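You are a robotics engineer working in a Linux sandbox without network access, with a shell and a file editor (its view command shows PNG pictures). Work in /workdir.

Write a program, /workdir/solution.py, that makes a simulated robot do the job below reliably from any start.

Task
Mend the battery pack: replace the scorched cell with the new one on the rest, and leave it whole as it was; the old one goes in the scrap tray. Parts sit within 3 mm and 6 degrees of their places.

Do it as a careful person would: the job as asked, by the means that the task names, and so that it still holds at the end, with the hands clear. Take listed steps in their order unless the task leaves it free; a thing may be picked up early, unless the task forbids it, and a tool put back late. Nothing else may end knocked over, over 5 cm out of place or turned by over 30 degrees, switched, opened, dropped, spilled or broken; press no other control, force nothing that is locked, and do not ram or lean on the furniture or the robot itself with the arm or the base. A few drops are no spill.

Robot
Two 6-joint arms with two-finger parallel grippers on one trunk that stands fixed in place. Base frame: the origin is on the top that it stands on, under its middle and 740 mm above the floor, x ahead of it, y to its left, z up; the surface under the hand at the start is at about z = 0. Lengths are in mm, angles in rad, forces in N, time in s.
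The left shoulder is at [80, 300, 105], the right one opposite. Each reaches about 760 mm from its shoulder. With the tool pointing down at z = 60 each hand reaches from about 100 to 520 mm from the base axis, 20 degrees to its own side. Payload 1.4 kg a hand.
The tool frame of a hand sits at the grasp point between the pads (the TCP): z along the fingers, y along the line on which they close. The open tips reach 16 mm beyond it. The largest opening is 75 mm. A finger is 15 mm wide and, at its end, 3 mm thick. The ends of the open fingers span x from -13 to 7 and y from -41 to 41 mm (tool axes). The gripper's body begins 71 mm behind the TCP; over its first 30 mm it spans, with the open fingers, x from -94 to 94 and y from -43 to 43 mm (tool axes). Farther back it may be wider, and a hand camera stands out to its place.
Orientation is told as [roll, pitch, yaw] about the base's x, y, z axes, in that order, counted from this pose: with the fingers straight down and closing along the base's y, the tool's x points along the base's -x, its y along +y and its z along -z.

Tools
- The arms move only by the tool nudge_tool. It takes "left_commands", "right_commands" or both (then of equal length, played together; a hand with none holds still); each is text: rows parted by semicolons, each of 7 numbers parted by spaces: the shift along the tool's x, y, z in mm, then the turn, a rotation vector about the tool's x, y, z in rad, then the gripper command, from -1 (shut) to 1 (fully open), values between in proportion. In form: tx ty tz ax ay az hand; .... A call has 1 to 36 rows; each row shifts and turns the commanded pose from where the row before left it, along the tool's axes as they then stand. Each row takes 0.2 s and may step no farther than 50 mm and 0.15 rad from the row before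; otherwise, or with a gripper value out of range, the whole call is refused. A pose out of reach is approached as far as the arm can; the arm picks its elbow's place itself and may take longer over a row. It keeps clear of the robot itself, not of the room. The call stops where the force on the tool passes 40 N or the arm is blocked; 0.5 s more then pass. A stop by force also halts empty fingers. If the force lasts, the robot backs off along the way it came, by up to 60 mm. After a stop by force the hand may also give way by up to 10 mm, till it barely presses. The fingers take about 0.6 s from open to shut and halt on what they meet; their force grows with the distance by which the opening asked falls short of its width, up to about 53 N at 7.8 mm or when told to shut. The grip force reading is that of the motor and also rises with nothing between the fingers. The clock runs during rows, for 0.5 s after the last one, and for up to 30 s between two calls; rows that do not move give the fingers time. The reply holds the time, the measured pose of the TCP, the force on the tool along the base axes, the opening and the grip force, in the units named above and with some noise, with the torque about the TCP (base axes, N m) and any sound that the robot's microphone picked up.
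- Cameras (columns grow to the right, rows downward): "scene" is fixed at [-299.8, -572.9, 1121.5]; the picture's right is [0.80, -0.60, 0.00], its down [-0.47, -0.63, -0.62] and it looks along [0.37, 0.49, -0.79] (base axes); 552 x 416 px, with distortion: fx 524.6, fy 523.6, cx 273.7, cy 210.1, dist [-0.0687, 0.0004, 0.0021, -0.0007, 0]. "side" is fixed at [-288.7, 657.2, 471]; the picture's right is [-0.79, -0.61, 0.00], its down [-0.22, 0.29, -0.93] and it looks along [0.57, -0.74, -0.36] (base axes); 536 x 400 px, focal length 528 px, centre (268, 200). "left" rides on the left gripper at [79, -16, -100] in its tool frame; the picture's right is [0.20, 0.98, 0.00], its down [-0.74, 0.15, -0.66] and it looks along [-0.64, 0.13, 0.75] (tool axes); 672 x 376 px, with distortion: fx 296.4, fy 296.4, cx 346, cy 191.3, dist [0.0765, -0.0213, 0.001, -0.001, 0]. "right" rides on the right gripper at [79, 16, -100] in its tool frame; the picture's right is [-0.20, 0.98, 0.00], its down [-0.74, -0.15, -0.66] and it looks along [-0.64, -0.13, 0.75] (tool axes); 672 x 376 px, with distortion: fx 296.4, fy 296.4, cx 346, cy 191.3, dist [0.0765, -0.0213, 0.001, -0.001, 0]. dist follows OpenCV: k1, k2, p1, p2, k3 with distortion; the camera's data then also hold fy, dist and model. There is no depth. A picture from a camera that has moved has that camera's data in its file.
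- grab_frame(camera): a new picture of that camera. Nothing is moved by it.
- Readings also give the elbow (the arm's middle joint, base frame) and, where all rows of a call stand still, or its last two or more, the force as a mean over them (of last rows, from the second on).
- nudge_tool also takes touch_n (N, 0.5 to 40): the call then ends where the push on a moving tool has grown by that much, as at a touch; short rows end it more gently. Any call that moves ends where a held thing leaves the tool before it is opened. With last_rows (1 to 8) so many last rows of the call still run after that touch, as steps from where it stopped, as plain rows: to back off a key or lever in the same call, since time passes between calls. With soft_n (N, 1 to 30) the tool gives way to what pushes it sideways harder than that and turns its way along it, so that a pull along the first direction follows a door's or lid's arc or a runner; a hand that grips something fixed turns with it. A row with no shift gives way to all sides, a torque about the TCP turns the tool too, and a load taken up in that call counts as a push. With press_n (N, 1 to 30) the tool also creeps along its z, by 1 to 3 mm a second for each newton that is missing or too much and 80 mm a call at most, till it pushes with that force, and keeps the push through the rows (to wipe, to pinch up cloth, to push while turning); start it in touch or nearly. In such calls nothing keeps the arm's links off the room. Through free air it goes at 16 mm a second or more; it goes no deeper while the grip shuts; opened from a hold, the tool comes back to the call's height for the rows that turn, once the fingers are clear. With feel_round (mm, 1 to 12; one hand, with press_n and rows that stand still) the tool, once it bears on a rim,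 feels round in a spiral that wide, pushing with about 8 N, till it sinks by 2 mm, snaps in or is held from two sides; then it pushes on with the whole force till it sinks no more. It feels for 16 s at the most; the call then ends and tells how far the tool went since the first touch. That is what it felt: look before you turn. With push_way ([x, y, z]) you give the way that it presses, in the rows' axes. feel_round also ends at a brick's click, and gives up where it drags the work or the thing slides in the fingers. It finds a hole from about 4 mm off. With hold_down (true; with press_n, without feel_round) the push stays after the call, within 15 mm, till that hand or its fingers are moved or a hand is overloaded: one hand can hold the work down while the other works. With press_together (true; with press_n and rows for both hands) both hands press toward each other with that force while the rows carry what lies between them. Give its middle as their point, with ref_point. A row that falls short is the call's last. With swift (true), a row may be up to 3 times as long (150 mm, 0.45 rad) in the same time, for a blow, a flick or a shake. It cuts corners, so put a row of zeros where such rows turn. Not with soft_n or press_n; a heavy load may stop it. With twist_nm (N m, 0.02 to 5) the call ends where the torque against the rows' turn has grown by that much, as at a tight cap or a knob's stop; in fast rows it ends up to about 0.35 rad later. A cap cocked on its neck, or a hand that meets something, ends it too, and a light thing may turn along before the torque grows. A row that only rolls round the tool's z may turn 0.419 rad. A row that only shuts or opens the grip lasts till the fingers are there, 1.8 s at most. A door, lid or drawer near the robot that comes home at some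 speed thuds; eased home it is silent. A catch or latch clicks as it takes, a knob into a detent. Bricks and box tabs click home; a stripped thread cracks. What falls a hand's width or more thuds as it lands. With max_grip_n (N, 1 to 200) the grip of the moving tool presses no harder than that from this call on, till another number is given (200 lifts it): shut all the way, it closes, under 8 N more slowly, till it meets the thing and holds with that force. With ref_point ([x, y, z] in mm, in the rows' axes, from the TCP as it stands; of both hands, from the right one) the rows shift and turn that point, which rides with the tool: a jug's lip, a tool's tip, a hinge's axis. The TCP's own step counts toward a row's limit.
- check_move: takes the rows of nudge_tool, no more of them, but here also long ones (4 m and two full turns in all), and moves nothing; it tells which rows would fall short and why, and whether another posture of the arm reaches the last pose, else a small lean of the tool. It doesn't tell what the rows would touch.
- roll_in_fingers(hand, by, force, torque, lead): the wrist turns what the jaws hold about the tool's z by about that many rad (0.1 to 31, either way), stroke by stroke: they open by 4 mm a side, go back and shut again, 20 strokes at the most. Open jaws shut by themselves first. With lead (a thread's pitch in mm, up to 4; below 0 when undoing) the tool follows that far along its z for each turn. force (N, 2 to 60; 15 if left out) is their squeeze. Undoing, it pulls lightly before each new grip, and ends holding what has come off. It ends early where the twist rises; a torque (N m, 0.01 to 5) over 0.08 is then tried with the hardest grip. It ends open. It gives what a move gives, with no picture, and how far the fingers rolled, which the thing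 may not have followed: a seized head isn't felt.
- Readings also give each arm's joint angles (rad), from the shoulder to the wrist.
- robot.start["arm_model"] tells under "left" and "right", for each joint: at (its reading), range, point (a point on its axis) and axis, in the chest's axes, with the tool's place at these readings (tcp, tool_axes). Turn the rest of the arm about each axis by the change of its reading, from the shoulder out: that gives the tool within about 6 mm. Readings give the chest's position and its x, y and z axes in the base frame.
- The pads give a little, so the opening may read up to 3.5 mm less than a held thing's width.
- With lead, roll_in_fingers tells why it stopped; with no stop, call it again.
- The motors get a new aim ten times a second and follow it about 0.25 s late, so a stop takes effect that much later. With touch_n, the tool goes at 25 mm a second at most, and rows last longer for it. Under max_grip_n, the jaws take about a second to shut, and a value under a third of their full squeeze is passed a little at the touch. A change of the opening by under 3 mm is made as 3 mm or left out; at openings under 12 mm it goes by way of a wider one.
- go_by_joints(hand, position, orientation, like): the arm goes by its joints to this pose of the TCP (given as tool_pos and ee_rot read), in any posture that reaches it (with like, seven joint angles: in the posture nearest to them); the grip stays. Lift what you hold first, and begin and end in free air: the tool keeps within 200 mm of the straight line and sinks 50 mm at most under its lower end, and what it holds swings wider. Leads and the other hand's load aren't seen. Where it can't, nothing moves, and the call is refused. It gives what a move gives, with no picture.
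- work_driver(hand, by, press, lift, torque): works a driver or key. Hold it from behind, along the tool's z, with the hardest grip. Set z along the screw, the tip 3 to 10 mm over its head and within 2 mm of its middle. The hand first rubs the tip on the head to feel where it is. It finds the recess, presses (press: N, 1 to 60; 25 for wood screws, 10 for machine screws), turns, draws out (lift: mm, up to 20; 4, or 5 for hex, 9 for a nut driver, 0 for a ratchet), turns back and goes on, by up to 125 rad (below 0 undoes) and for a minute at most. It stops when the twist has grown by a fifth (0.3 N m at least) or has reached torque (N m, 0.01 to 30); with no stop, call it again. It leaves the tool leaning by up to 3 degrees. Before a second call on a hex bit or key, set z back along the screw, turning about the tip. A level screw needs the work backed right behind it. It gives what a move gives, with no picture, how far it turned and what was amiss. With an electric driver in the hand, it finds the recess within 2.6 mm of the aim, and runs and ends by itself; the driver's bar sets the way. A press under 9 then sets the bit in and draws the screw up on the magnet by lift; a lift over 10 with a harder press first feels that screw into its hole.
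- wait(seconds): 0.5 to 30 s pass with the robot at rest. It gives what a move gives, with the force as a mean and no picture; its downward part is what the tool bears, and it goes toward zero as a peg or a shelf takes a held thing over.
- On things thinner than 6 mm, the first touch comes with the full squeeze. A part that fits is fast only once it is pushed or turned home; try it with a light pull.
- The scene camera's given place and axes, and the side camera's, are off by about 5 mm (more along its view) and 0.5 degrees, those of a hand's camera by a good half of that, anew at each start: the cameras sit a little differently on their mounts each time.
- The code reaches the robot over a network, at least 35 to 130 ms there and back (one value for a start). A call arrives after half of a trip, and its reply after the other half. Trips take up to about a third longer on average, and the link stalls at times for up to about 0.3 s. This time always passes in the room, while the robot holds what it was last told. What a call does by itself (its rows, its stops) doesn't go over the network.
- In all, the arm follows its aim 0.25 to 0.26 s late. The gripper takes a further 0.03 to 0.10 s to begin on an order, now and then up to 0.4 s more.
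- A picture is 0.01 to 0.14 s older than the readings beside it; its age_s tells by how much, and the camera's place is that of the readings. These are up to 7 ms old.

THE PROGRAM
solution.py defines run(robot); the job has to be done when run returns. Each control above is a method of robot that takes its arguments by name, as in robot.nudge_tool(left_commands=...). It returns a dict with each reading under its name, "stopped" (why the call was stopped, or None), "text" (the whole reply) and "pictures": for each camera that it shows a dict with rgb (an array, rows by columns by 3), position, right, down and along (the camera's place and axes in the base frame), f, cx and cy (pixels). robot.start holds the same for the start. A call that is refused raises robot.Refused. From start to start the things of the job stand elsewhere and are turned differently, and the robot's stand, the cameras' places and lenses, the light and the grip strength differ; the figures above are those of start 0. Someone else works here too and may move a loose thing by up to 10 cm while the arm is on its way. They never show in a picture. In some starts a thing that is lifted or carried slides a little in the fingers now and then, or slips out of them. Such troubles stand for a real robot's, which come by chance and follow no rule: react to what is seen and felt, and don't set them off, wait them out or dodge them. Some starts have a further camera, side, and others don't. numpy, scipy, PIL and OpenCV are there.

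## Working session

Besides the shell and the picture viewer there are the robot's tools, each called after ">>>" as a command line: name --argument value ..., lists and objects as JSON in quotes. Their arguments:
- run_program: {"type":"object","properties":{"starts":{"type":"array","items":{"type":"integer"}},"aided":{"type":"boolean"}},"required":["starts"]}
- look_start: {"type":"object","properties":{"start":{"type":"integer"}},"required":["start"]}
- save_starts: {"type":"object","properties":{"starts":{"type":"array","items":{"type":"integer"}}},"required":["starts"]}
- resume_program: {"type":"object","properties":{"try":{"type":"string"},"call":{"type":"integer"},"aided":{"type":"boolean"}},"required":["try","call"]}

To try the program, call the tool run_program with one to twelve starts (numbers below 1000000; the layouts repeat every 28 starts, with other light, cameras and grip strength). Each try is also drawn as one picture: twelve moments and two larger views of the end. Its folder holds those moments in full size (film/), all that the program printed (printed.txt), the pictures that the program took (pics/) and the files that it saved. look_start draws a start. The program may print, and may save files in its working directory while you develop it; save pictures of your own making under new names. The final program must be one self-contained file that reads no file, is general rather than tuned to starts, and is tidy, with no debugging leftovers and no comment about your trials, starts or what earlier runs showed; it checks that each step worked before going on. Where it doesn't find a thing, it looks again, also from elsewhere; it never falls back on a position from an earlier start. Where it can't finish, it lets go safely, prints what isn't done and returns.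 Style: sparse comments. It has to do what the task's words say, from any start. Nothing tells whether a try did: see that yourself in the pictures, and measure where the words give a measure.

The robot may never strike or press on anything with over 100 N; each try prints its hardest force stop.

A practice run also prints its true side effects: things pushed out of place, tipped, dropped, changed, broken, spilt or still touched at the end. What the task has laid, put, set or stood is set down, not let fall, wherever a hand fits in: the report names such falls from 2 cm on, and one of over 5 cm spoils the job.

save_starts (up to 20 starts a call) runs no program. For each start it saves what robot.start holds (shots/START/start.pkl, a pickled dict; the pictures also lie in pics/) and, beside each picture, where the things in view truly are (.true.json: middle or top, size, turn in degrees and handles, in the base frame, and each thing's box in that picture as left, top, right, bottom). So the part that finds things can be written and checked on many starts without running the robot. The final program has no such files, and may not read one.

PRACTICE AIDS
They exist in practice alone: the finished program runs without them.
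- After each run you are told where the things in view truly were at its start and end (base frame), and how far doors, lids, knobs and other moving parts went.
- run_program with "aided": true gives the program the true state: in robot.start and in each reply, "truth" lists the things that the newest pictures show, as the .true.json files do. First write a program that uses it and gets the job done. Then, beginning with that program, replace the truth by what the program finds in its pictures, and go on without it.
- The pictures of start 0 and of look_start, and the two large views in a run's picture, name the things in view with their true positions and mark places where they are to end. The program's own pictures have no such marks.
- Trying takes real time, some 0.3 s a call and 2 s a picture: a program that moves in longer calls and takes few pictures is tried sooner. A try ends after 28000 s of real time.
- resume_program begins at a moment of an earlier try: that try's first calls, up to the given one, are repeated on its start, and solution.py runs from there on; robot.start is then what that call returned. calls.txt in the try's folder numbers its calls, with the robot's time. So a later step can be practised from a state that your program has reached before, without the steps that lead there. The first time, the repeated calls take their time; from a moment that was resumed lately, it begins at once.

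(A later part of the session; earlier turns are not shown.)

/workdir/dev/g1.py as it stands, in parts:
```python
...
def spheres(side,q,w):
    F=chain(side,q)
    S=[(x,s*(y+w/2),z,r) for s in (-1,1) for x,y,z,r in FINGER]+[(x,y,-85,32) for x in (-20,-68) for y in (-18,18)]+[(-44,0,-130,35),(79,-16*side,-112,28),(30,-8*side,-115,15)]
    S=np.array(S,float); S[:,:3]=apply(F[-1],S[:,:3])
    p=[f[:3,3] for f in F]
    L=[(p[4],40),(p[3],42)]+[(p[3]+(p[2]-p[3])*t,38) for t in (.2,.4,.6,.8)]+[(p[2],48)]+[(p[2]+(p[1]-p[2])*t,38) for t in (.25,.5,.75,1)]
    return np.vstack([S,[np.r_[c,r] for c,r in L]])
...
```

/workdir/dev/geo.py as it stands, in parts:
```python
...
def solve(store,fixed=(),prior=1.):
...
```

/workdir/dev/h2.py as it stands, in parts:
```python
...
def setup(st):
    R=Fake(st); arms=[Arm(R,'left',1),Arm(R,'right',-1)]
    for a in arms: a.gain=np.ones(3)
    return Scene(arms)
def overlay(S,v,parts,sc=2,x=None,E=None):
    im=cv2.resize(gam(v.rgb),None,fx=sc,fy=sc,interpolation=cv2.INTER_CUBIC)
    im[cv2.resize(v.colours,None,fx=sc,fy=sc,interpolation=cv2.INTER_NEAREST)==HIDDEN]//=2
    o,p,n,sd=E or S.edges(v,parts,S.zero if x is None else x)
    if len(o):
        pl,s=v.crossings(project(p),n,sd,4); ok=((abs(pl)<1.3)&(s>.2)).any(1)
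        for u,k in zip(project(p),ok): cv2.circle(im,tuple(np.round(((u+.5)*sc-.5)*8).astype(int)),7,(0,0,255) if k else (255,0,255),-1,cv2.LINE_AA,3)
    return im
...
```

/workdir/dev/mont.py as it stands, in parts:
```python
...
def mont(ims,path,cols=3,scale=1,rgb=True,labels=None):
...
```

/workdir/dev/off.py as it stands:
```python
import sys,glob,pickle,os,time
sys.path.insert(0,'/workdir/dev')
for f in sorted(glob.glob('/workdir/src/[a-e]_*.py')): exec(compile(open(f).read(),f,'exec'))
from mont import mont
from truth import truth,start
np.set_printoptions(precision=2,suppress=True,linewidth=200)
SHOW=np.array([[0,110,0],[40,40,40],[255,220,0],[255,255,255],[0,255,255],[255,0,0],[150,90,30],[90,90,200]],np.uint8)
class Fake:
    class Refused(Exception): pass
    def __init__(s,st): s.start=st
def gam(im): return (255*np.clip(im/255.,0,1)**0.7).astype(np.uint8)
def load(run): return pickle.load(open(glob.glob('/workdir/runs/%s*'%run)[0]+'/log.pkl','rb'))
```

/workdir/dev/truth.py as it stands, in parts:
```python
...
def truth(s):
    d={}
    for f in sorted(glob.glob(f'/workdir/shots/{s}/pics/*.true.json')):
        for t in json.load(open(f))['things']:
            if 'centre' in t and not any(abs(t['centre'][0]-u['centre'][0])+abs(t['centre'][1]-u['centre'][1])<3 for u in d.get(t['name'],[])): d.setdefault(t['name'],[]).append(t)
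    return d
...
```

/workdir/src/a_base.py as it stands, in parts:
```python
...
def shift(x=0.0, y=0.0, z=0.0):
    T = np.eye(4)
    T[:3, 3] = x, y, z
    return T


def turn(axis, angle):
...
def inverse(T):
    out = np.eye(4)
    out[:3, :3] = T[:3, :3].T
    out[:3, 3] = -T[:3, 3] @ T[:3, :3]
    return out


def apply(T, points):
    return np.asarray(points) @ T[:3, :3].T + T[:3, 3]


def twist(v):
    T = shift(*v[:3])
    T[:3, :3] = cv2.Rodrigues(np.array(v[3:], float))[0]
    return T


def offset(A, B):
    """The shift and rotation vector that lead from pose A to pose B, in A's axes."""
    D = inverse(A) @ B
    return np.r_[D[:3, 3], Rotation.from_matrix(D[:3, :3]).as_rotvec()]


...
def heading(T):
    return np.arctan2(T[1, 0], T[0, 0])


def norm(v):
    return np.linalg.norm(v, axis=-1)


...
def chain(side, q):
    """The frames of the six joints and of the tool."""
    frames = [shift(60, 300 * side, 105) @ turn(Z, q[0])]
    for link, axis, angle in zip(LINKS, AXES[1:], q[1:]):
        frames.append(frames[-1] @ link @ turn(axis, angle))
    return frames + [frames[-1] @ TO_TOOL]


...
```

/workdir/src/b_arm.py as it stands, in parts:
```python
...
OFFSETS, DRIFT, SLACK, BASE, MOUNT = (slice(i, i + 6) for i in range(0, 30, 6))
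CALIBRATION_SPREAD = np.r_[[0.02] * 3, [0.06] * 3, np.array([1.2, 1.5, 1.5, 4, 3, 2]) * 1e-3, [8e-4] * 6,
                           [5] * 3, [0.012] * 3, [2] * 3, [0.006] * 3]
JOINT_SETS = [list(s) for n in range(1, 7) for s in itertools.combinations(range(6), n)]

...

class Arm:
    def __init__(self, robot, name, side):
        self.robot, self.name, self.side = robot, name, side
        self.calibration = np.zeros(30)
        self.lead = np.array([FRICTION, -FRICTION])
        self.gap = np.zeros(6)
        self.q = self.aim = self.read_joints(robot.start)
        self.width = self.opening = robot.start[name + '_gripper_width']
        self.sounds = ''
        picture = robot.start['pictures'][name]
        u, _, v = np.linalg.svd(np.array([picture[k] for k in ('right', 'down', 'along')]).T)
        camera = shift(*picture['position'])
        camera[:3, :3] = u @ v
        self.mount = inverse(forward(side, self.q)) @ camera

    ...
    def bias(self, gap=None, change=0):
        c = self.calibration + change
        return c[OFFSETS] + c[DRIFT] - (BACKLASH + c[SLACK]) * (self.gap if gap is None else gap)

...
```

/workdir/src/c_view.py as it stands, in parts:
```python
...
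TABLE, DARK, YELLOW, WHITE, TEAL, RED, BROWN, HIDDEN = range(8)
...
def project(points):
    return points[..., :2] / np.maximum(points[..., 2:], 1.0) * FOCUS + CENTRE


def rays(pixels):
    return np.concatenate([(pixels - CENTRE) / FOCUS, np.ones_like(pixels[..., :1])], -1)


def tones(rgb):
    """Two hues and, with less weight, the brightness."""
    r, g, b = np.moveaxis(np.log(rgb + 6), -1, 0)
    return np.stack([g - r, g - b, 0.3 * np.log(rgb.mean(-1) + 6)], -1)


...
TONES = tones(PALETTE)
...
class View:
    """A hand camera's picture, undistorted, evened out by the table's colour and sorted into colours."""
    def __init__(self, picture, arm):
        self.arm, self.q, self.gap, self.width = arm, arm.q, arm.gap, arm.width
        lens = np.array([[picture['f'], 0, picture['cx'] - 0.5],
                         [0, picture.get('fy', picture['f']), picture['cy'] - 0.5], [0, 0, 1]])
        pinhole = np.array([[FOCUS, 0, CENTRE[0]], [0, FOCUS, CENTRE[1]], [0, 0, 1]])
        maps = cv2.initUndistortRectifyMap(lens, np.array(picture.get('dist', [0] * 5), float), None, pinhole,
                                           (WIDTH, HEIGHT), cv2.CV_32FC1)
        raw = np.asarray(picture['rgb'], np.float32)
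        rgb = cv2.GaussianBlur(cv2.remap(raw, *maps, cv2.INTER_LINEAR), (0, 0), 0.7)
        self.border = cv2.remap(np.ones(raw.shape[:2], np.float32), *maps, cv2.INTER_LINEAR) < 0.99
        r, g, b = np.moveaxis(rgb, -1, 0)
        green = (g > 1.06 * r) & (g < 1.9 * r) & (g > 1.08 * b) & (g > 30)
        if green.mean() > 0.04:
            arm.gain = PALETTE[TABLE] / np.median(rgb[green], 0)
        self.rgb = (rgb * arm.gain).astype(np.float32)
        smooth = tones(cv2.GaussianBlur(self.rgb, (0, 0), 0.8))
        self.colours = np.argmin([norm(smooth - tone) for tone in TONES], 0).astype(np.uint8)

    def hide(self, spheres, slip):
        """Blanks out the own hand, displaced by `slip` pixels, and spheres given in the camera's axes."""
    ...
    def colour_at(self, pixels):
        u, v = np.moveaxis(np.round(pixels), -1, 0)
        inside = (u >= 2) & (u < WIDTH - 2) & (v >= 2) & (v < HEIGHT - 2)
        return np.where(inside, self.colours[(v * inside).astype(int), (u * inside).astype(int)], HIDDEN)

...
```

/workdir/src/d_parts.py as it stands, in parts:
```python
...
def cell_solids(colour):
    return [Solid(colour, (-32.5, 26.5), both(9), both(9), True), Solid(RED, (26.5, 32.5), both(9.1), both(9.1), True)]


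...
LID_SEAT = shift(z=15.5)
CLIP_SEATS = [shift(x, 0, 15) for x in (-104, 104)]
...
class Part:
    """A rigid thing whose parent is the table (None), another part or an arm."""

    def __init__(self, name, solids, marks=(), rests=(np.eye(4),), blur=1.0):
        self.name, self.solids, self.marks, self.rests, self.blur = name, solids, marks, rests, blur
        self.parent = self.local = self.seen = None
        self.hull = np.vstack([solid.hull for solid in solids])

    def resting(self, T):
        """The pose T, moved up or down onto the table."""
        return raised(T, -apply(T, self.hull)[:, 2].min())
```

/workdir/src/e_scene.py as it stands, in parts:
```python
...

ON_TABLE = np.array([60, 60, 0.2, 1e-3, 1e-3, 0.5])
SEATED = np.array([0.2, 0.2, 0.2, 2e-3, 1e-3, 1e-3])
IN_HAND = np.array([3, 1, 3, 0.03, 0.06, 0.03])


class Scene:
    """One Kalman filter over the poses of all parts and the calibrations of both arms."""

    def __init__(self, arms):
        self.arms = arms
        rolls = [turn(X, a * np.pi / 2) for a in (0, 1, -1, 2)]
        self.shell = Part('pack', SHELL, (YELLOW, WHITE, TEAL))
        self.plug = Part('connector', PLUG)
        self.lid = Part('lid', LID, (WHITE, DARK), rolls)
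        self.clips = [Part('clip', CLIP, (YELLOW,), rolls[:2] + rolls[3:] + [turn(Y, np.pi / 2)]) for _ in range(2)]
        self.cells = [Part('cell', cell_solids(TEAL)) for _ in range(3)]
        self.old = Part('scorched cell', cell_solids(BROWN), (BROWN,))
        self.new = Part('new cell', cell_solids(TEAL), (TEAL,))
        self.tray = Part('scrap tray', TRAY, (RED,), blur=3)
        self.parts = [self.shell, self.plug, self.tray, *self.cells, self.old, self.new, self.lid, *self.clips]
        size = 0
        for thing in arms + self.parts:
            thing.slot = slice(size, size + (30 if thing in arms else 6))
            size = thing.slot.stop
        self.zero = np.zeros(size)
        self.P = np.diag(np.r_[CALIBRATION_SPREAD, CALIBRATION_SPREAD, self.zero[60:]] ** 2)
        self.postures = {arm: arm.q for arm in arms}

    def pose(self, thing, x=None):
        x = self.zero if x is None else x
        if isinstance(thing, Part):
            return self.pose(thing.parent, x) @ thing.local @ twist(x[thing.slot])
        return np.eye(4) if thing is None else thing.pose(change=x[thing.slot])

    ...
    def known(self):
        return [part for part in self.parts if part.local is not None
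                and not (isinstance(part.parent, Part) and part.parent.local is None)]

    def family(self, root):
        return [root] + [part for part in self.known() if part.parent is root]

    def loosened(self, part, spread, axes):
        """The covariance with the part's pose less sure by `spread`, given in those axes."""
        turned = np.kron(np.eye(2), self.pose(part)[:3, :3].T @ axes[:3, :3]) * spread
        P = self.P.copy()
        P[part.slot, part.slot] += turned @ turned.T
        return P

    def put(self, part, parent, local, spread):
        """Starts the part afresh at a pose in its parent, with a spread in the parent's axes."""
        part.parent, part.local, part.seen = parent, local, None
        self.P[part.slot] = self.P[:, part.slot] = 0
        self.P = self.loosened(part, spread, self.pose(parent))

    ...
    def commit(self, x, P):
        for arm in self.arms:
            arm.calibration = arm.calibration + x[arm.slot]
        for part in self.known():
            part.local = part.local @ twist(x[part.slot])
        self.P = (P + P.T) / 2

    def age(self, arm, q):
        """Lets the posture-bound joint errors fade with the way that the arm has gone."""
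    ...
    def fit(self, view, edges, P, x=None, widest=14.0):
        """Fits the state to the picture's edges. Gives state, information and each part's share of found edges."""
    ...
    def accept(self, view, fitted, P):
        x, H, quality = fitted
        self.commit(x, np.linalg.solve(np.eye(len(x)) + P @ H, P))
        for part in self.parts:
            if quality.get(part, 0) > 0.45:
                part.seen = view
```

```bash
cd /workdir; python3 - <<'E'
s=open('src/b_arm.py').read()
s=s.replace("[5] * 3, [0.012] * 3, [2] * 3, [0.006] * 3]","[5] * 3, [0.012] * 3, [2, 2, 3], [0.006] * 3]")
s=s.replace("""        self.sounds = ''
""","""        self.sounds, self.gain = '', np.ones(3)
""",1)
s=s.replace("""class Arm:
""","""def spheres(side, q, width):
    \"\"\"Centres and radii that cover the arm, fingers first.\"\"\"
    frames = chain(side, q)
    hand = np.vstack([FINGER + [0, width / 2, 0, 0], (FINGER + [0, width / 2, 0, 0]) * [1, -1, 1, 1],
                      PALM * [1, side, 1, 1]])
    return np.vstack([np.c_[apply(frames[i], balls[:, :3]), balls[:, 3]] for i, balls in [(6, hand)] + LIMBS])


class Arm:
""",1)
s=s.replace("""JOINT_SETS =""","""FINGER = np.array([(-3, 1.5, 9, 7), (-5, 3, -5, 11), (-8, 6, -22, 15), (-12, 10, -45, 21), (-38, 6, -50, 17),
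                   (-15, 12, -65, 24), (-68, 8, -66, 22)])
PALM = np.array([(-20, 18, -85, 30), (-20, -18, -85, 30), (-68, 18, -87, 32), (-68, -18, -87, 32),
                 (-42, 0, -125, 36), (-40, 0, -157, 36), (79, -16, -112, 26), (30, -8, -115, 15)])
LIMBS = [(4, np.array([(5, 0, 50, 43)])), (3, np.array([(-5, 0, 22, 55)])),
         (2, np.array([(195, 0, 60, 38), (145, 0, 60, 38), (95, 0, 60, 38), (45, 0, 50, 42), (0, 0, 0, 48)]))]
JOINT_SETS =""",1)
open('src/b_arm.py','w').write(s)

s=open('src/e_scene.py').read()
s=s.replace("""IN_HAND = np.array([3, 1, 3, 0.03, 0.06, 0.03])
""","""IN_HAND = np.array([3, 1, 3, 0.03, 0.06, 0.03])
FINGER_EDGES = np.array([[(7, 2.45, 11), (7.1, 6.15, -11.3)], [(7.05, 5.8, -11.3), (6.8, 20.2, -45)],
                         [(-35.3, 0, -25), (-13.9, 0, 5)]])
GAINS = np.diag([0, 0.9, 1.5, 1.2, 1.5, 1.5, 1.5, 0]) - 0.5
GAINS[:, TABLE], GAINS[TABLE], GAINS[:, HIDDEN] = -1, 0, 0
GAINS[DARK, WHITE] = GAINS[RED, BROWN] = 0
CELL_SIZE, MAP_CORNER = 5, np.array([-150, -750])
MAP = np.moveaxis(np.mgrid[:220, :300, :1], 0, -1)[:, :, 0] * CELL_SIZE + [*MAP_CORNER, 0]
""",1)
s=s.replace("""class Scene:
""","""def on_map(layer, points):
    index = np.clip(np.round((points[..., :2] - MAP_CORNER) / CELL_SIZE).astype(int), 0, np.array(layer.shape) - 1)
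    return layer[index[..., 0], index[..., 1]]


def distance_to(region):
    return ndimage.distance_transform_edt(~region) * CELL_SIZE if region.any() else np.full(region.shape, 1e3)


def paint(canvas, points, colour):
    \"\"\"Fills the outline of points, given in the camera's axes, in a picture of half the size.\"\"\"
    if (points[:, 2] > 10).any():
        cv2.fillConvexPoly(canvas, cv2.convexHull(np.int32(project(points) * 4)), int(colour), shift=3)


class Scene:
""",1)
s=s.replace("""        self.postures = {arm: arm.q for arm in arms}
""","""        self.postures = {arm: arm.q for arm in arms}
        self.bare, self.ever_bare, self.bulky = (np.zeros(MAP.shape[:2], bool) for _ in range(3))
""",1)
s=s.replace("""        return [root] + [part for part in self.known() if part.parent is root]
""","""        return [root] + [part for part in self.parts if part.parent is root]
""",1)
s+='''
    def finger_edges(self, view, x):
        to_camera = inverse(self.camera(view, x)) @ view.arm.pose(view.q, view.gap, x[view.arm.slot])
        lines = FINGER_EDGES[:3 if view.width > 20 else 2] + [0, view.width / 2, 0]
        lines = apply(to_camera, np.vstack([lines, lines[:, ::-1] * [1, -1, 1]]))
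        points = np.linspace(lines[:, 0], lines[:, 1], 12)[1:-1].reshape(-1, 3)
        normals = np.tile(np.diff(project(lines), axis=1)[:, 0, ::-1] * [1, -1], (10, 1))
        normals /= norm(normals)[:, None]
        behind = view.colour_at(project(points) + 14 * normals)
        keep = (behind == TABLE) | (behind == WHITE)
        return np.full(keep.sum(), view.arm), points[keep], normals[keep], np.c_[0 * behind + DARK, behind][keep]

    def prepare(self, view):
        """Checks the camera's mount against the empty fingers, then blanks out both arms."""
        arm, other = view.arm, self.arms[view.arm is self.arms[0]]
        if not any(part.parent is arm for part in self.parts):
            fitted = self.fit(view, lambda x: self.finger_edges(view, x), self.P)
            if fitted[2].get(None, 0) > 0.6:
                self.accept(view, fitted, self.P)
        balls = spheres(other.side, other.q + other.bias(), other.width)
        balls[:, :3] = apply(inverse(self.camera(view)) @ twist(other.calibration[BASE]), balls[:, :3])
        tips = [inverse(arm.mount @ twist(change))[:3, 3] for change in (arm.calibration[MOUNT], np.zeros(6))]
        view.hide(balls, project(tips[0]) - project(tips[1]))

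    def guesses(self, view, root):
        """Poses on the table at which the thing covers a blob of its colours well, the best first."""
        camera = self.camera(view)
        to_camera, colours = inverse(camera), view.colours[::2, ::2].copy()
        shapes = [(part, solid.colour, solid.hull if part is root else apply(part.local, solid.hull))
                  for part in self.family(root) for solid in part.solids]
        for part in set(self.known()) - set(self.family(root)):
            for solid in part.solids:
                if solid.colour in root.marks:
                    paint(colours, apply(to_camera @ self.pose(part), solid.hull), HIDDEN)
        radius = norm(root.hull).max()

        def score(T):
            canvas = np.zeros_like(colours)
            for _, colour, hull in shapes:
                paint(canvas, apply(to_camera @ T, hull), colour)
            return GAINS[canvas[canvas > 0], colours[canvas > 0]].sum()

        def climb(best, T):
            for size in (16, 16, 8, 8, 4, 2):
                for step in (shift(size), shift(y=size), turn(Z, 0.7 * size / radius)):
                    for move in (step, inverse(step)):
                        upright = shift(*T[:3, 3]) @ turn(Z, heading(T))
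                        moved = upright @ move @ inverse(upright) @ T
                        best, T = max((best, T), (score(moved), moved), key=lambda option: option[0])
            return best, T

        blobs = []
        for colour in root.marks:
            _, _, stats, centres = cv2.connectedComponentsWithStats(np.uint8(colours == colour))
            for area, centre in zip(stats[1:, 4], centres[1:]):
                way = camera[:3, :3] @ rays(2 * centre)
                area *= (2 * (camera[2, 3] - 15) / way[2] / FOCUS) ** 2
                if way[2] < -0.25 and 120 < area < 6 * radius ** 2:
                    blobs.append((area * GAINS[colour, colour], colour, way))
        turns = np.arange(-np.pi, np.pi, min(0.4, 12 / radius))
        if root.local is not None and radius > 50:
            turns = heading(root.local) + turns[abs(turns) < np.pi / 2]
        found = []
        for rest, (_, colour, way) in itertools.product(root.rests, sorted(blobs, key=lambda b: -b[0])[:5]):
            options = []
            for part in {part for part, shade, _ in shapes if shade == colour}:
                anchor = np.vstack([hull for p, shade, hull in shapes if p is part and shade == colour]).mean(0)
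                for angle in turns:
                    T = turn(Z, angle) @ root.resting(rest)
                    point = apply(T, anchor)
                    T = shift(*(camera[:3, 3] + way * (point[2] - camera[2, 3]) / way[2] - point)) @ T
                    options.append((score(T), T))
            found += [climb(*option) for option in sorted(options, key=lambda option: -option[0])[:2]]
        return [T for best, T in sorted(found, key=lambda option: -option[0])[:4] if best > 15]

    def track(self, view, root, insist):
        """Follows a thing and what sits in it; if it has moved and is wanted, finds it anew."""
        def edges(x):
            return self.edges(view, self.family(root), x)

        def attempt(P, x=None):
            fitted = self.fit(view, edges, P, x)
            if fitted[2].get(None, 0) > 0.55:
                self.accept(view, fitted, P)
                return True

        def starts():
            if before is not None:
                yield before
            if root.parent is None:
                root.local = before
                yield from self.guesses(view, root)

        before, sure = root.local, self.P
        if before is not None and attempt(sure) or not insist:
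            return
        for start in starts():
            self.put(root, root.parent, start, IN_HAND * 2 if root.parent else ON_TABLE * root.play)
            x, H, quality = fitted = self.fit(view, edges, self.P, widest=9)
            if quality.get(None, 0) > 0.62:
                if before is not None:
                    change = x.copy()
                    change[root.slot] = offset(before, start @ twist(x[root.slot]))
                    x = np.linalg.solve(np.eye(len(x)) + sure @ H, sure @ H @ change)
                    root.local = before
                    if change @ H @ (change - x) < 50 and attempt(sure, x):
                        return
                root.local = start
                return self.accept(view, fitted, self.P)
        root.local, self.P = before, sure

    def observe(self, view, wanted=()):
        self.age(view.arm, view.q)
        self.prepare(view)
        for part in sorted(self.parts, key=lambda part: part.parent is not view.arm):
            if not isinstance(part.parent, Part) and (part in wanted or part.local is not None):
                self.track(view, part, part in wanted or part.parent is view.arm)

    def chart(self, view):
        """Notes where the view shows bare table, and where something large."""
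        camera = self.camera(view)
        points = apply(inverse(camera), MAP)
        steepness = camera[2, 3] / norm(points)
        colours = np.where((points[..., 2] > 30) & (steepness > 0.3), view.colour_at(project(points)), HIDDEN)
        bare = ndimage.binary_opening(colours == TABLE, np.ones((3, 3)))
        taken = ndimage.binary_opening(~bare & (colours != HIDDEN), np.ones((2, 2)))
        self.bare = self.bare & ~(taken & (steepness > 0.65)) | bare
        self.ever_bare |= bare
        self.bulky |= (distance_to(distance_to(~taken) > 55) < 70) & taken
'''
open('src/e_scene.py','w').write(s)
s=open('src/d_parts.py').read()
s=s.replace("rests=(np.eye(4),), blur=1.0):","rests=(np.eye(4),), blur=1.0, play=1.0):").replace("""        self.name, self.solids, self.marks, self.rests, self.blur = name, solids, marks, rests, blur
""","""        self.name, self.solids, self.marks, self.rests = name, solids, marks, rests
        self.blur, self.play = blur, np.array(play)
""")
open('src/d_parts.py','w').write(s)
s=open('src/e_scene.py').read()
s=s.replace("Part('new cell', cell_solids(TEAL), (TEAL,))","Part('new cell', cell_solids(TEAL), (TEAL,), play=(1, 1, 20, 60, 60, 1))").replace("Part('scorched cell', cell_solids(BROWN), (BROWN,))","Part('scorched cell', cell_solids(BROWN), (BROWN,), play=(1, 1, 20, 60, 60, 1))")
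s=s.replace("""        self.bare, self.ever""","""        for part, seat in zip([self.lid] + self.clips, [LID_SEAT] + CLIP_SEATS):
            part.parent, part.local = self.shell, seat
            self.P[part.slot, part.slot] = np.diag((SEATED * (1 if part is self.lid else 3)) ** 2)
        self.bare, self.ever""",1)
open('src/e_scene.py','w').write(s)
E
cat > dev/h5.py <<'E'
exec(open('/workdir/dev/h2.py').read().split("if __name__")[0])
ims=[];maps=[]
for s in eval(sys.argv[1]):
    L=load('026_start%d'%s) if s!=1 else load('025'); S=setup(start(s)); t=time.time(); VS=[]; out=[]
    for e in L:
        for k,b in enumerate(S.arms): b.q,b.gap,b.width=e['q'][k],e['gap'][k],e['w'][k]
        a=S.arms[e['cam']=='right']; v=View(e['pic'],a); S.observe(v,[S.shell]); VS.append(v); out.append('P' if S.shell.seen is v else '.')
    out.append(' ')
    for v,e in zip(VS,L):
        S.age(v.arm,v.q)
        for p in (S.shell,S.new,S.tray): S.track(v,p,p.local is None)
        S.chart(v); out.append(''.join(c for c,p in zip('PNT',(S.shell,S.new,S.tray)) if p.seen is v)+',')
        if len(sys.argv)>2: ims.append(overlay(S,v,S.known(),1))
    T=truth(s); print(s,'%.0fs'%(time.time()-t),''.join(out),end=' ')
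    for p,n in ((S.shell,'battery lid'),(S.new,'cell'),(S.tray,'scrap tray')):
        if p.local is None: print('| none',end=' '); continue
        d=p.local[:3,3]-T[n][0]['centre']; print('| %.0f %.0f z%.1f %.1f°'%(*d[:2],p.local[2,3],(np.degrees(heading(p.local))-T[n][0]['yaw']+90)%180-90),end=' ')
    print()
    m=np.dstack([S.bulky&~S.ever_bare,S.bare,S.ever_bare]).astype(np.uint8)*200; maps.append(m[::-1,::-1])
mont(ims,'v/a.png',3,.9) if ims else mont(maps,'v/a.png',4,1.3)
E
python3 dev/h5.py "1,7,11,12,14,20,21,23"
```

```text
1 5s .......... ,,NT,T,,,N,,T,T, | -0 5 z-0.0 1.3° | -3 3 z10.0 0.5° | 5 8 z-0.1 2.6° 
7 4s .......... ,,T,T,,T,T,T,,, | 14 -5 z-0.0 4.7° | none | 30 -24 z0.0 5.2° 
11 3s .......... ,T,NT,T,T,N,,T,T,T, | 1 2 z0.0 -0.7° | 2 5 z10.0 3.0° | -3 1 z-0.0 -1.1° 
12 4s .......... N,T,T,T,N,N,N,,T,T, | -17 -5 z0.1 -0.9° | -10 -5 z8.3 -0.9° | -21 -4 z-0.1 -0.6° 
14 4s .......... ,T,NT,T,,N,N,,T,T, | 16 15 z0.0 1.4° | 11 11 z9.8 1.5° | 21 18 z-0.1 0.8° 
20 3s .......... ,,NT,T,N,N,NT,NT,T,T, | -3 -3 z-0.0 -0.5° | -5 -2 z15.0 -0.6° | -5 -4 z0.0 0.8° 
21 3s .......... ,,T,NT,N,P,T,NT,NT,NT, | 17 -11 z-0.0 3.0° | 33 4 z11.1 1.2° | 26 -10 z-0.0 3.2° 
23 5s .......... N,,T,NT,N,N,NT,,T,T, | -4 -10 z0.0 0.3° | -4 -10 z13.5 0.5° | -4 -10 z-0.0 -0.2° 
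```

```bash
cd /workdir; python3 - <<'E'
s=open('src/e_scene.py').read()
s=s.replace("""            if quality.get(part, 0) > 0.45:
                part.seen = view
""","""            if quality.get(part, 0) > 0.45:
                part.seen = view
                if part.parent is self.shell:
                    self.shell.seen = view
""")
open('src/e_scene.py','w').write(s)
s=open('dev/h5.py').read()
s=s.replace("    print()\n","    print()\n    if len(sys.argv)>2:\n        for a in S.arms: print(a.calibration[OFFSETS]*57,a.calibration[BASE]*[1,1,1,57,57,57],a.calibration[MOUNT]*[1,1,1,57,57,57],np.sqrt(np.diag(S.P)[a.slot][OFFSETS])*57)\n")
open('dev/h5.py','w').write(s)
E
python3 dev/h5.py "7," 1
```

```text
7 5s P.P.PPPP.. P,,PT,T,P,PT,PT,PT,,, | 14 -5 z-0.0 4.7° | none | 30 -24 z0.0 5.2° 
[ 2.25 -1.04  0.88 -2.59  2.58  2.04] [  1.67 -27.96   0.85  -0.94  -0.64   0.07] [ 2.05 -1.66 -0.47  0.05  0.24  0.06] [0.62 0.55 0.73 0.53 0.33 0.46]
[ 1.47  0.08 -0.94 -2.15 -2.8  -2.32] [ 15.22 -15.22   8.4    0.74   1.15   1.77] [-1.23 -2.04  3.05 -0.39  0.35 -0.1 ] [0.82 0.84 0.97 0.91 0.76 0.63]
```

View /workdir/v/a.png

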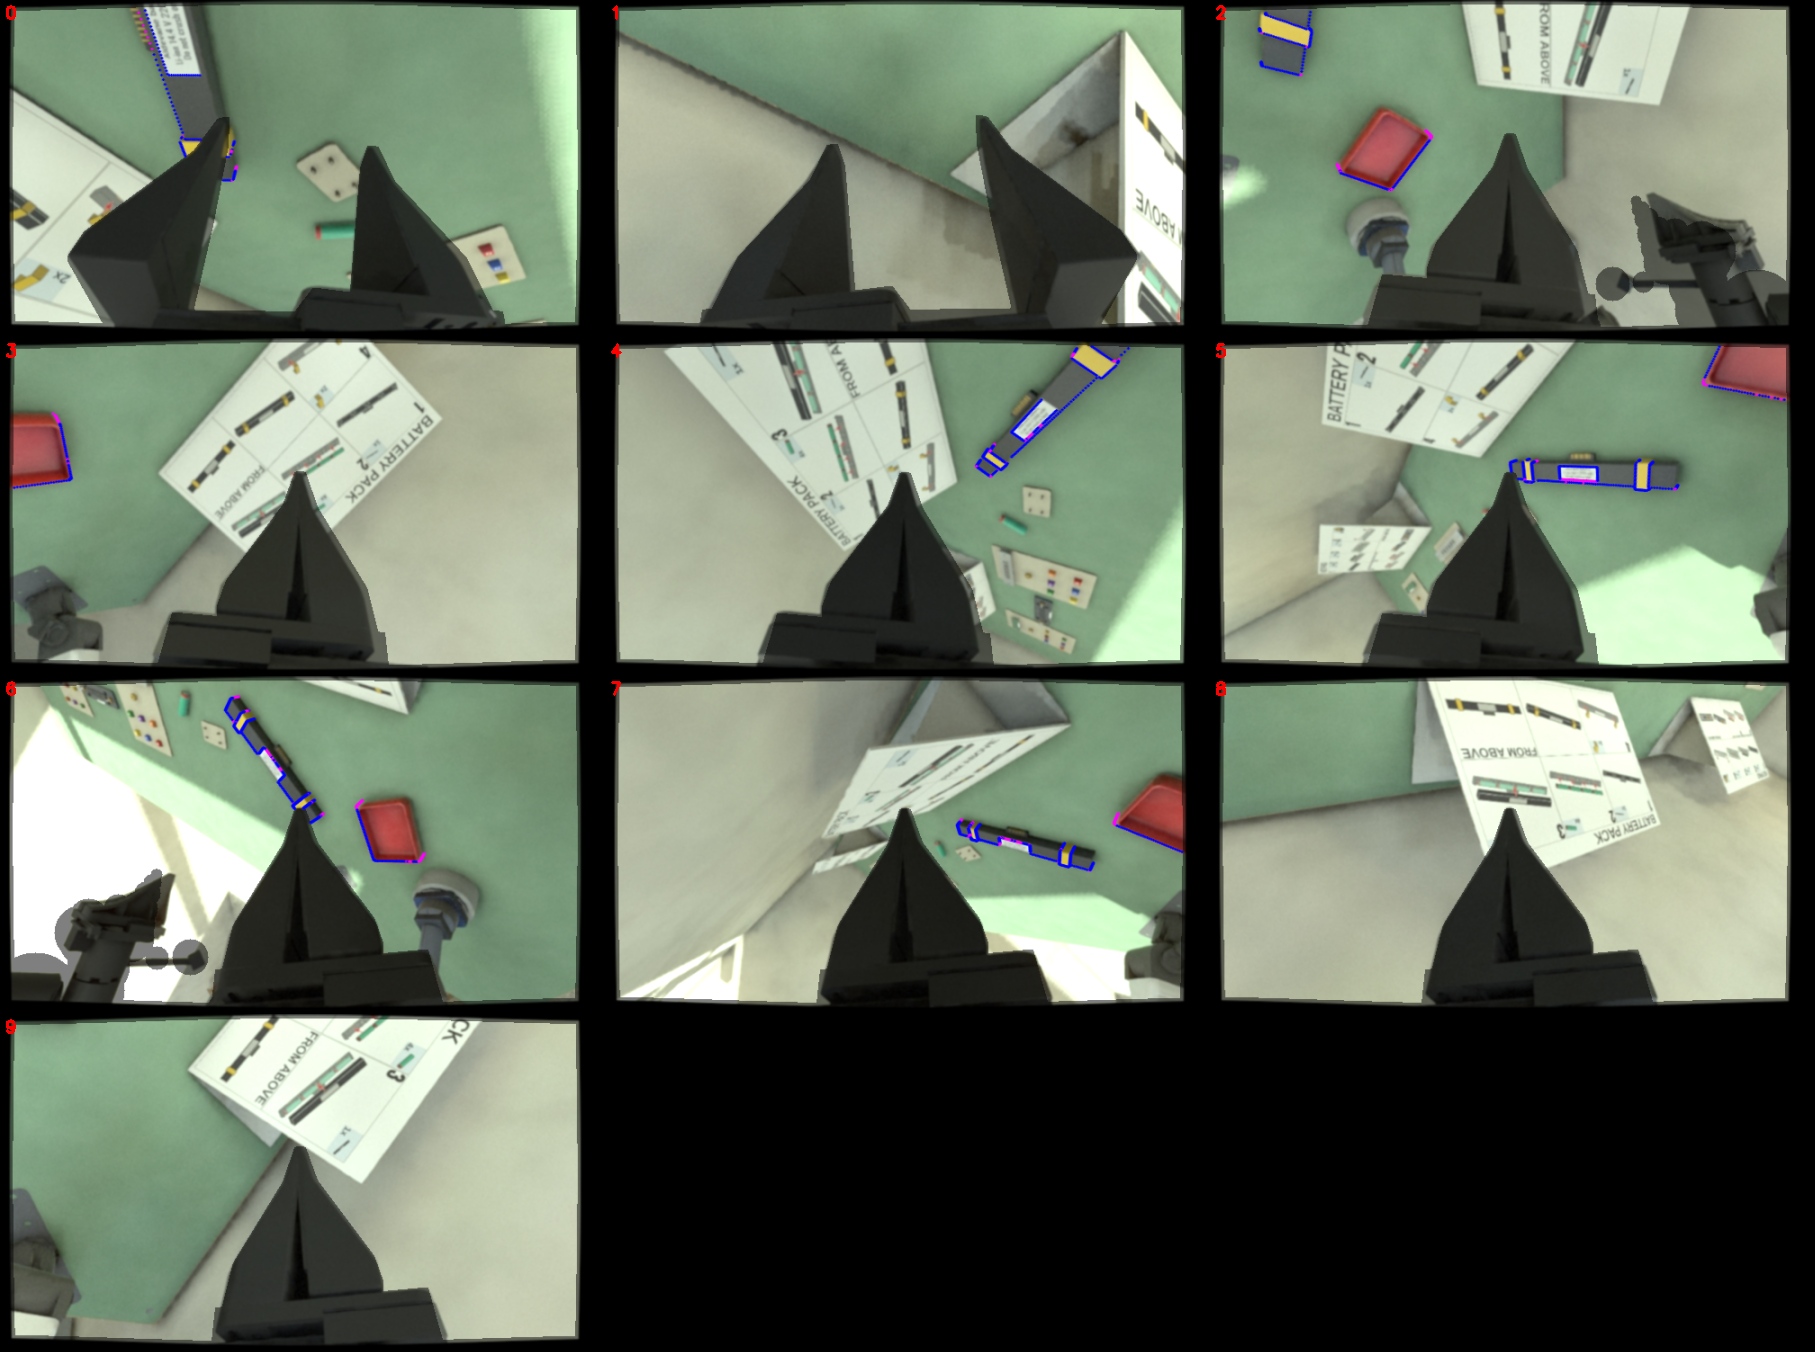

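```bash
cd /workdir; python3 - <<'E'
s=open('src/e_scene.py').read()
s=s.replace("""        self.commit(x, np.linalg.solve(np.eye(len(x)) + P @ H, P))
""","""        P = np.linalg.solve(np.eye(len(x)) + P @ H, P)
        # The linear model is off in proportion to the angles that are still unknown.
        self.commit(x, P + np.diag(P.diagonal()) * KK * P.diagonal()[view.arm.slot][OFFSETS].max())
""")
s=s.replace("ON_TABLE =","import os; KK=float(os.environ.get('KK',4))\nON_TABLE =",1)
open('src/e_scene.py','w').write(s)
s=open('dev/h5.py').read()
s=s.replace("for p in (S.shell,S.new,S.tray): S.track(v,p,p.local is None)","for p in (S.new,S.tray):\n            if p is S.tray and p.local is not None: S.P=S.loosened(p,np.array([3,3,0,0,0,.04]),np.eye(4))\n            S.track(v,p,p.local is None)")
s=s.replace("    print()\n","    print(np.round([a.calibration[BASE][:3] for a in S.arms]).astype(int).tolist())\n",1)
open('dev/h5.py','w').write(s)
E
for k in 0 4 30; do KK=$k python3 dev/h5.py "1,7,11,12,14,20,21,23"; done
```

```text
1 5s ..PP..PPPP ,,NT,T,,,N,,T,PT, | -0 5 z-0.0 1.3° | -8 7 z5.0 0.1° | 6 7 z-0.0 2.1° [[2, 3, 2], [-2, 3, 0]]
7 5s P.P.PPPP.. ,,T,T,,T,T,T,,, | 14 -5 z-0.0 4.7° | none | 25 -22 z-0.0 3.8° [[-5, -10, -3], [12, -11, 8]]
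11 3s P..PPPPPP. ,T,NT,T,T,N,,T,T,T, | 1 2 z0.0 -0.7° | 2 5 z10.1 2.9° | -1 2 z-0.0 -0.9° [[-1, 3, -2], [0, 0, 2]]
12 3s ..PPPPPPPP N,T,T,T,N,N,N,,T,PT, | -16 -2 z0.0 -0.6° | -13 -1 z8.8 -0.4° | -18 -2 z-0.0 1.5° [[1, 1, 0], [-1, -2, -3]]
14 4s ...P..PPPP ,T,NT,T,,N,N,N,T,PT, | 16 15 z0.0 1.4° | 11 14 z7.3 1.3° | 22 18 z-0.1 -0.8° [[1, 2, 1], [3, 4, -4]]
20 5s ....PPPPPP ,,NT,T,N,N,NT,NT,T,PT, | -20 -2 z0.0 0.1° | -22 0 z11.1 0.2° | -18 -7 z-0.0 1.3° [[3, 2, 6], [0, -1, 4]]
21 3s P.PPPPPPP. ,,T,NT,N,,T,NT,NT,NT, | 17 -11 z-0.0 3.0° | 38 2 z10.5 1.1° | 26 -10 z-0.1 2.6° [[-2, -11, -5], [13, -10, 9]]
23 4s ..PPPPPPPP N,,T,NT,N,N,NT,,T,PT, | -4 -10 z0.0 0.3° | -4 -9 z8.3 0.6° | -3 -10 z-0.0 -0.1° [[5, -3, -5], [-5, 0, -2]]
1 5s ..PP..PPPP ,,NT,T,,,N,,T,PT, | 3 5 z-0.0 1.6° | -6 7 z4.7 0.4° | 10 7 z-0.0 2.3° [[2, 3, 2], [-1, 2, 1]]
7 5s P.P.PPPP.. ,,T,T,,T,T,T,,, | 14 -4 z-0.0 4.7° | none | 25 -21 z-0.0 3.9° [[-4, -9, -3], [12, -11, 8]]
11 3s P..PPPPPP. ,T,NT,T,T,N,,T,T,T, | 1 2 z0.0 -0.7° | 2 5 z9.8 2.9° | 0 3 z-0.0 -0.9° [[-1, 3, -1], [0, 0, 2]]
12 3s ..PPPPPPPP N,T,T,T,N,N,N,,T,PT, | -15 -2 z0.0 -0.5° | -12 0 z8.8 -0.3° | -16 -3 z-0.0 1.3° [[1, 2, 0], [-1, -2, -3]]
14 4s ...P..PPPP ,T,NT,T,,N,N,N,T,PT, | 15 15 z0.0 1.4° | 9 17 z7.5 1.4° | 23 18 z-0.0 -0.8° [[1, 2, 2], [2, 4, -6]]
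20 5s ....PPPPPP ,,NT,T,N,N,NT,NT,T,PT, | -22 -5 z0.0 0.1° | -25 1 z9.2 0.0° | -20 -10 z-0.0 1.3° [[2, 2, 5], [0, -2, 4]]
21 3s P.PPPPPPP. ,,T,NT,N,,T,NT,NT,NT, | 17 -10 z-0.0 3.1° | 39 3 z10.8 1.1° | 27 -9 z-0.0 2.6° [[-2, -11, -4], [13, -11, 9]]
23 4s ..PPP.PPPP N,,T,NT,N,N,NT,N,T,PT, | -3 -8 z0.0 0.3° | -2 -5 z7.5 0.8° | -2 -8 z-0.0 -0.1° [[5, 0, -5], [-5, 1, -2]]
1 5s ..PP..PPPP ,,NT,T,,,N,,T,PT, | 10 5 z-0.0 2.9° | -6 4 z5.0 1.6° | 24 0 z-0.0 3.8° [[2, 4, 6], [2, -3, 4]]
7 5s P.P.PPPP.. ,,T,T,,T,T,T,,, | 14 -5 z-0.0 4.7° | none | 27 -16 z-0.0 4.2° [[-4, -6, -3], [15, -14, 11]]
11 4s P..PPPPPP. ,T,NT,T,T,N,,T,T,T, | 2 2 z0.0 -0.7° | 3 7 z9.0 -0.3° | 5 3 z-0.0 -0.8° [[-1, 4, 0], [3, -1, 3]]
12 4s ..PPPPPPPP N,T,T,T,N,N,N,,T,PT, | -17 0 z0.0 -0.4° | -4 15 z7.4 -0.1° | -10 -8 z-0.0 0.4° [[1, 3, 4], [-2, -4, -2]]
14 5s ...P..PPPP ,T,NT,T,,N,N,N,T,PT, | 15 15 z0.0 1.3° | 8 20 z6.7 1.7° | 27 14 z-0.0 -0.1° [[1, 3, 4], [2, 3, -6]]
20 5s ....PPPPPP ,,NT,T,N,N,NT,NT,T,PT, | -19 -9 z0.0 -0.4° | -17 3 z7.8 0.5° | -14 -12 z-0.0 0.8° [[1, 3, 6], [0, -4, 4]]
21 3s P.PPPPPPP. ,,T,NT,N,,T,NT,NT,NT, | 18 -10 z-0.0 2.9° | 46 2 z10.0 1.2° | 31 -9 z-0.0 2.4° [[-3, -9, -3], [15, -12, 9]]
23 5s ..PPP.PPPP N,,T,NT,N,N,NT,N,T,PT, | -3 -8 z-0.0 1.7° | -1 3 z8.2 2.2° | 6 -12 z-0.0 0.6° [[2, 0, -1], [-3, -3, 0]]
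```

```bash
cd /workdir; sed -i 's/before, sure = root.local, self.P$/before, sure = root.local, self.P.copy()/' src/e_scene.py; for k in 0 4; do KK=$k python3 dev/h5.py "1,7,11,12,14,20,21,23"; done
```

```text
1 7s ..PP..PPPP ,,NT,T,,,N,,T,PT, | 0 -5 z0.0 0.8° | -4 -6 z7.3 -0.0° | 4 -6 z-0.0 2.2° [[2, -1, 2], [-1, 1, 2]]
7 5s P.P.PPPP.. ,,T,T,,T,T,T,,, | 9 4 z0.0 -0.9° | none | 6 5 z-0.0 -1.3° [[0, 1, -1], [1, 0, 3]]
11 4s P..PPPPPP. ,T,NT,T,T,N,,T,T,T, | -2 1 z0.0 0.0° | -1 1 z10.3 -0.8° | -0 2 z-0.0 -0.3° [[-1, 2, -2], [2, -2, 3]]
12 4s ..PPPPPPPP N,T,T,T,N,N,N,,T,PT, | -16 -2 z0.0 -0.6° | -13 -1 z8.8 -0.4° | -18 -2 z-0.0 1.5° [[1, 1, 0], [-1, -2, -3]]
14 6s ...P..PPPP ,T,NT,T,,N,N,N,T,PT, | 12 5 z0.1 0.7° | 11 1 z8.8 0.6° | 16 6 z-0.0 -1.5° [[1, -1, 1], [0, 1, -4]]
20 5s ....PPPPPP ,,NT,T,N,N,NT,NT,T,PT, | -20 -2 z0.0 0.1° | -22 0 z11.1 0.2° | -18 -7 z-0.0 1.3° [[3, 2, 6], [0, -1, 4]]
21 6s P.PPPPPPP. ,,T,NT,N,,T,NT,NT,NT, | 3 -5 z0.1 -1.3° | 5 -12 z11.4 -3.0° | 2 -3 z-0.1 -1.3° [[0, -5, -2], [0, 2, 2]]
23 5s ..PPPPPPPP N,,T,NT,N,N,NT,N,T,PT, | -3 -4 z0.1 1.2° | -4 -2 z9.1 1.2° | 1 -5 z-0.0 0.9° [[5, -1, -5], [-4, 0, -2]]
1 7s ..PP..PPPP ,,NT,T,,,N,,T,PT, | 1 -3 z0.0 1.1° | -5 -4 z6.5 0.2° | 6 -4 z-0.0 2.1° [[1, 0, 2], [-1, 1, 2]]
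7 5s P.P.PPPP.. ,,T,T,,T,T,T,,, | 9 -1 z0.0 -1.1° | none | 6 2 z-0.0 -1.6° [[-1, 1, -2], [1, -1, 3]]
11 4s P..PPPPPP. ,T,NT,T,T,,,T,T,T, | -2 1 z0.0 0.0° | -0 2 z10.0 -3.7° | 1 3 z-0.0 -0.2° [[-2, 2, -2], [2, -2, 2]]
12 4s ..PPPPPPPP N,T,T,T,N,N,N,,T,PT, | -15 -2 z0.0 -0.5° | -12 0 z8.8 -0.3° | -16 -3 z-0.0 1.3° [[1, 2, 0], [-1, -2, -3]]
14 5s ...P..PPPP ,T,NT,T,,N,N,N,T,PT, | 11 5 z0.0 0.7° | 10 4 z8.1 0.8° | 17 5 z-0.0 -1.4° [[0, -1, 1], [0, 1, -5]]
20 5s ....PPPPPP ,,NT,T,N,N,NT,NT,T,PT, | -22 -5 z0.0 0.1° | -25 1 z9.2 0.0° | -20 -10 z-0.0 1.3° [[2, 2, 5], [0, -2, 4]]
21 4s P.PPPPPPP. ,,T,NT,N,,T,NT,NT,NT, | 2 -4 z0.1 -1.2° | 8 -10 z11.1 -3.0° | 3 -2 z-0.1 -1.2° [[-1, -3, -2], [1, 2, 2]]
23 5s ..PPP.PPPP N,,T,NT,N,N,NT,N,T,PT, | -2 -5 z0.0 1.0° | -3 -3 z8.6 1.3° | 1 -6 z-0.0 0.5° [[5, -1, -5], [-4, 0, -2]]
```

View /workdir/v/a.png

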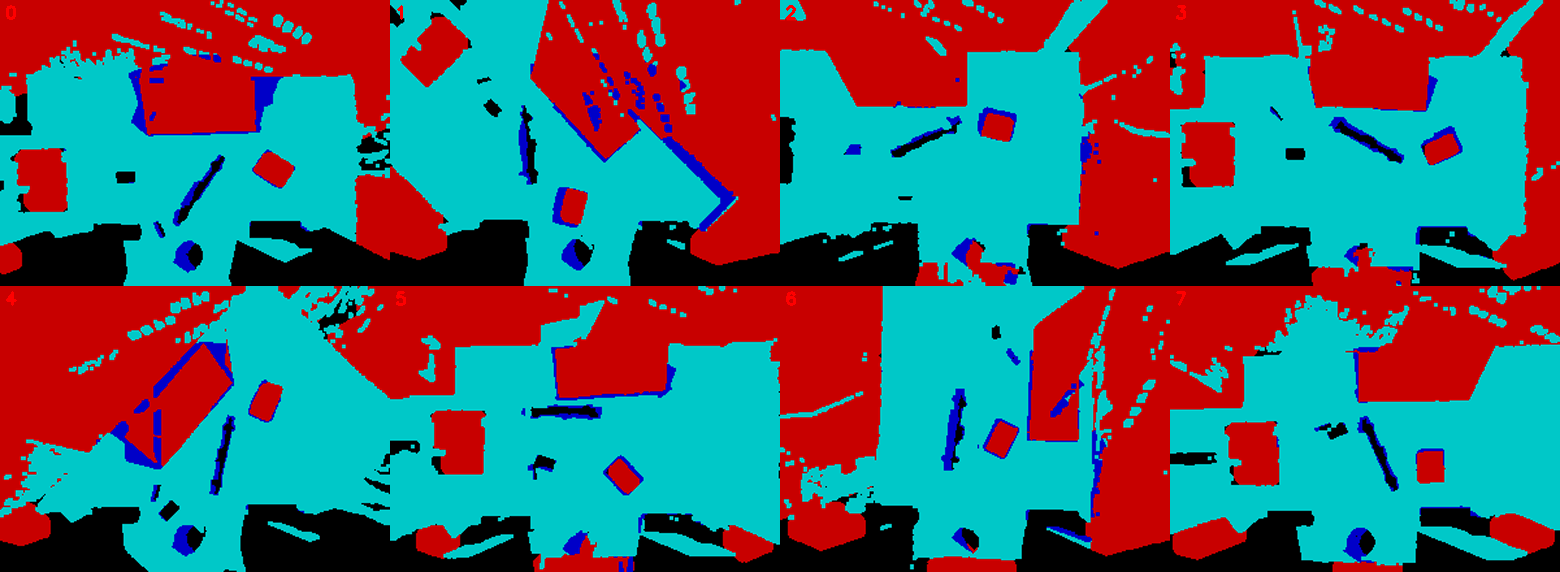

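```bash
cd /workdir; python3 - <<'E'
s=open('src/e_scene.py').read()
a=s.index("        bare = ndimage.binary_opening(colours == TABLE")
s=s[:a]+"""        patches, _ = ndimage.label(ndimage.binary_opening(colours == TABLE, np.ones((3, 3))))
        bare = (patches > 0) & (np.bincount(patches.ravel())[patches] > 300)
        taken = ndimage.binary_opening(~bare & (colours != HIDDEN), np.ones((2, 2)))
        self.bare = self.bare & ~(taken & (steepness > 0.65)) | bare
        self.ever_bare |= bare
        pale = taken & (colours != RED) & (colours != BROWN)
        self.bulky |= (distance_to(distance_to(~pale) > 45) < 65) & pale
"""
s=s.replace("KK',4","KK',2")
open('src/e_scene.py','w').write(s)
s=open('src/c_view.py').read()
s=s.replace("""        self.colours = np.argmin([norm(smooth - tone) for tone in TONES], 0).astype(np.uint8)
""","""        self.colours = np.argmin([norm(smooth - tone) for tone in TONES], 0).astype(np.uint8)
        self.colours[(self.colours == TABLE) & (smooth[..., 0] < 0.17)] = WHITE
""")
open('src/c_view.py','w').write(s)
E
python3 dev/h5.py "1,7,11,12,14,20,21,23" >/dev/null; cp v/a.png v/b.png
cat > dev/h6.py <<'E'
exec(open('/workdir/dev/h2.py').read().split("if __name__")[0])
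s=7;L=load('026_start%d'%s); S=setup(start(s)); VS=[];ims=[]
for e in L:
    for k,b in enumerate(S.arms): b.q,b.gap,b.width=e['q'][k],e['gap'][k],e['w'][k]
    a=S.arms[e['cam']=='right']; v=View(e['pic'],a); S.observe(v,[S.shell]); VS.append(v)
for i in (0,4,6):
    v=VS[i]; S.new.local=None; G=S.guesses(v,S.new); print(i,[(g[:3,3].round(),round(np.degrees(heading(g)))) for g in G])
    c=project(apply(inverse(S.camera(v)),[622,374,9])).astype(int); q=None
    for g in G[:1]:
        S.put(S.new,None,g,ON_TABLE*S.new.play); f=S.fit(v,lambda x:S.edges(v,[S.new],x),S.P,widest=9); print(f[2].values(),f[0][S.new.slot]); q=f[0]
    y0,x0=max(c[1]-25,0),c[0]-35
    ims+=[overlay(S,v,[S.new] if G else S.known(),6,q)[y0*6:y0*6+300,x0*6:x0*6+420],cv2.resize(SHOW[v.colours[y0:y0+50,x0:x0+70]],None,fx=6,fy=6,interpolation=0)]
    print(tones(v.rgb[c[1]-2:c[1]+3,c[0]-2:c[0]+3]).reshape(-1,3).max(0))
mont(ims,'v/a.png',6,.6)
a=cv2.imread('v/a.png');b=cv2.imread('v/b.png');w=min(a.shape[1],b.shape[1]);cv2.imwrite('v/a.png',np.vstack([a[:,:w],b[:,:w]]))
E
python3 dev/h6.py
```

```text
0 [(array([633., 394.,   9.]), 96), (array([634., 394.,   9.]), 87)]
dict_values([np.float64(0.359836667604187), np.float64(0.359836667604187)]) [-5.56  1.42 -0.01 -0.    0.    0.11]
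[1.06 0.47 1.15]
4 []
[1.1  0.38 1.39]
6 []
[1.06 0.36 1.4 ]
```

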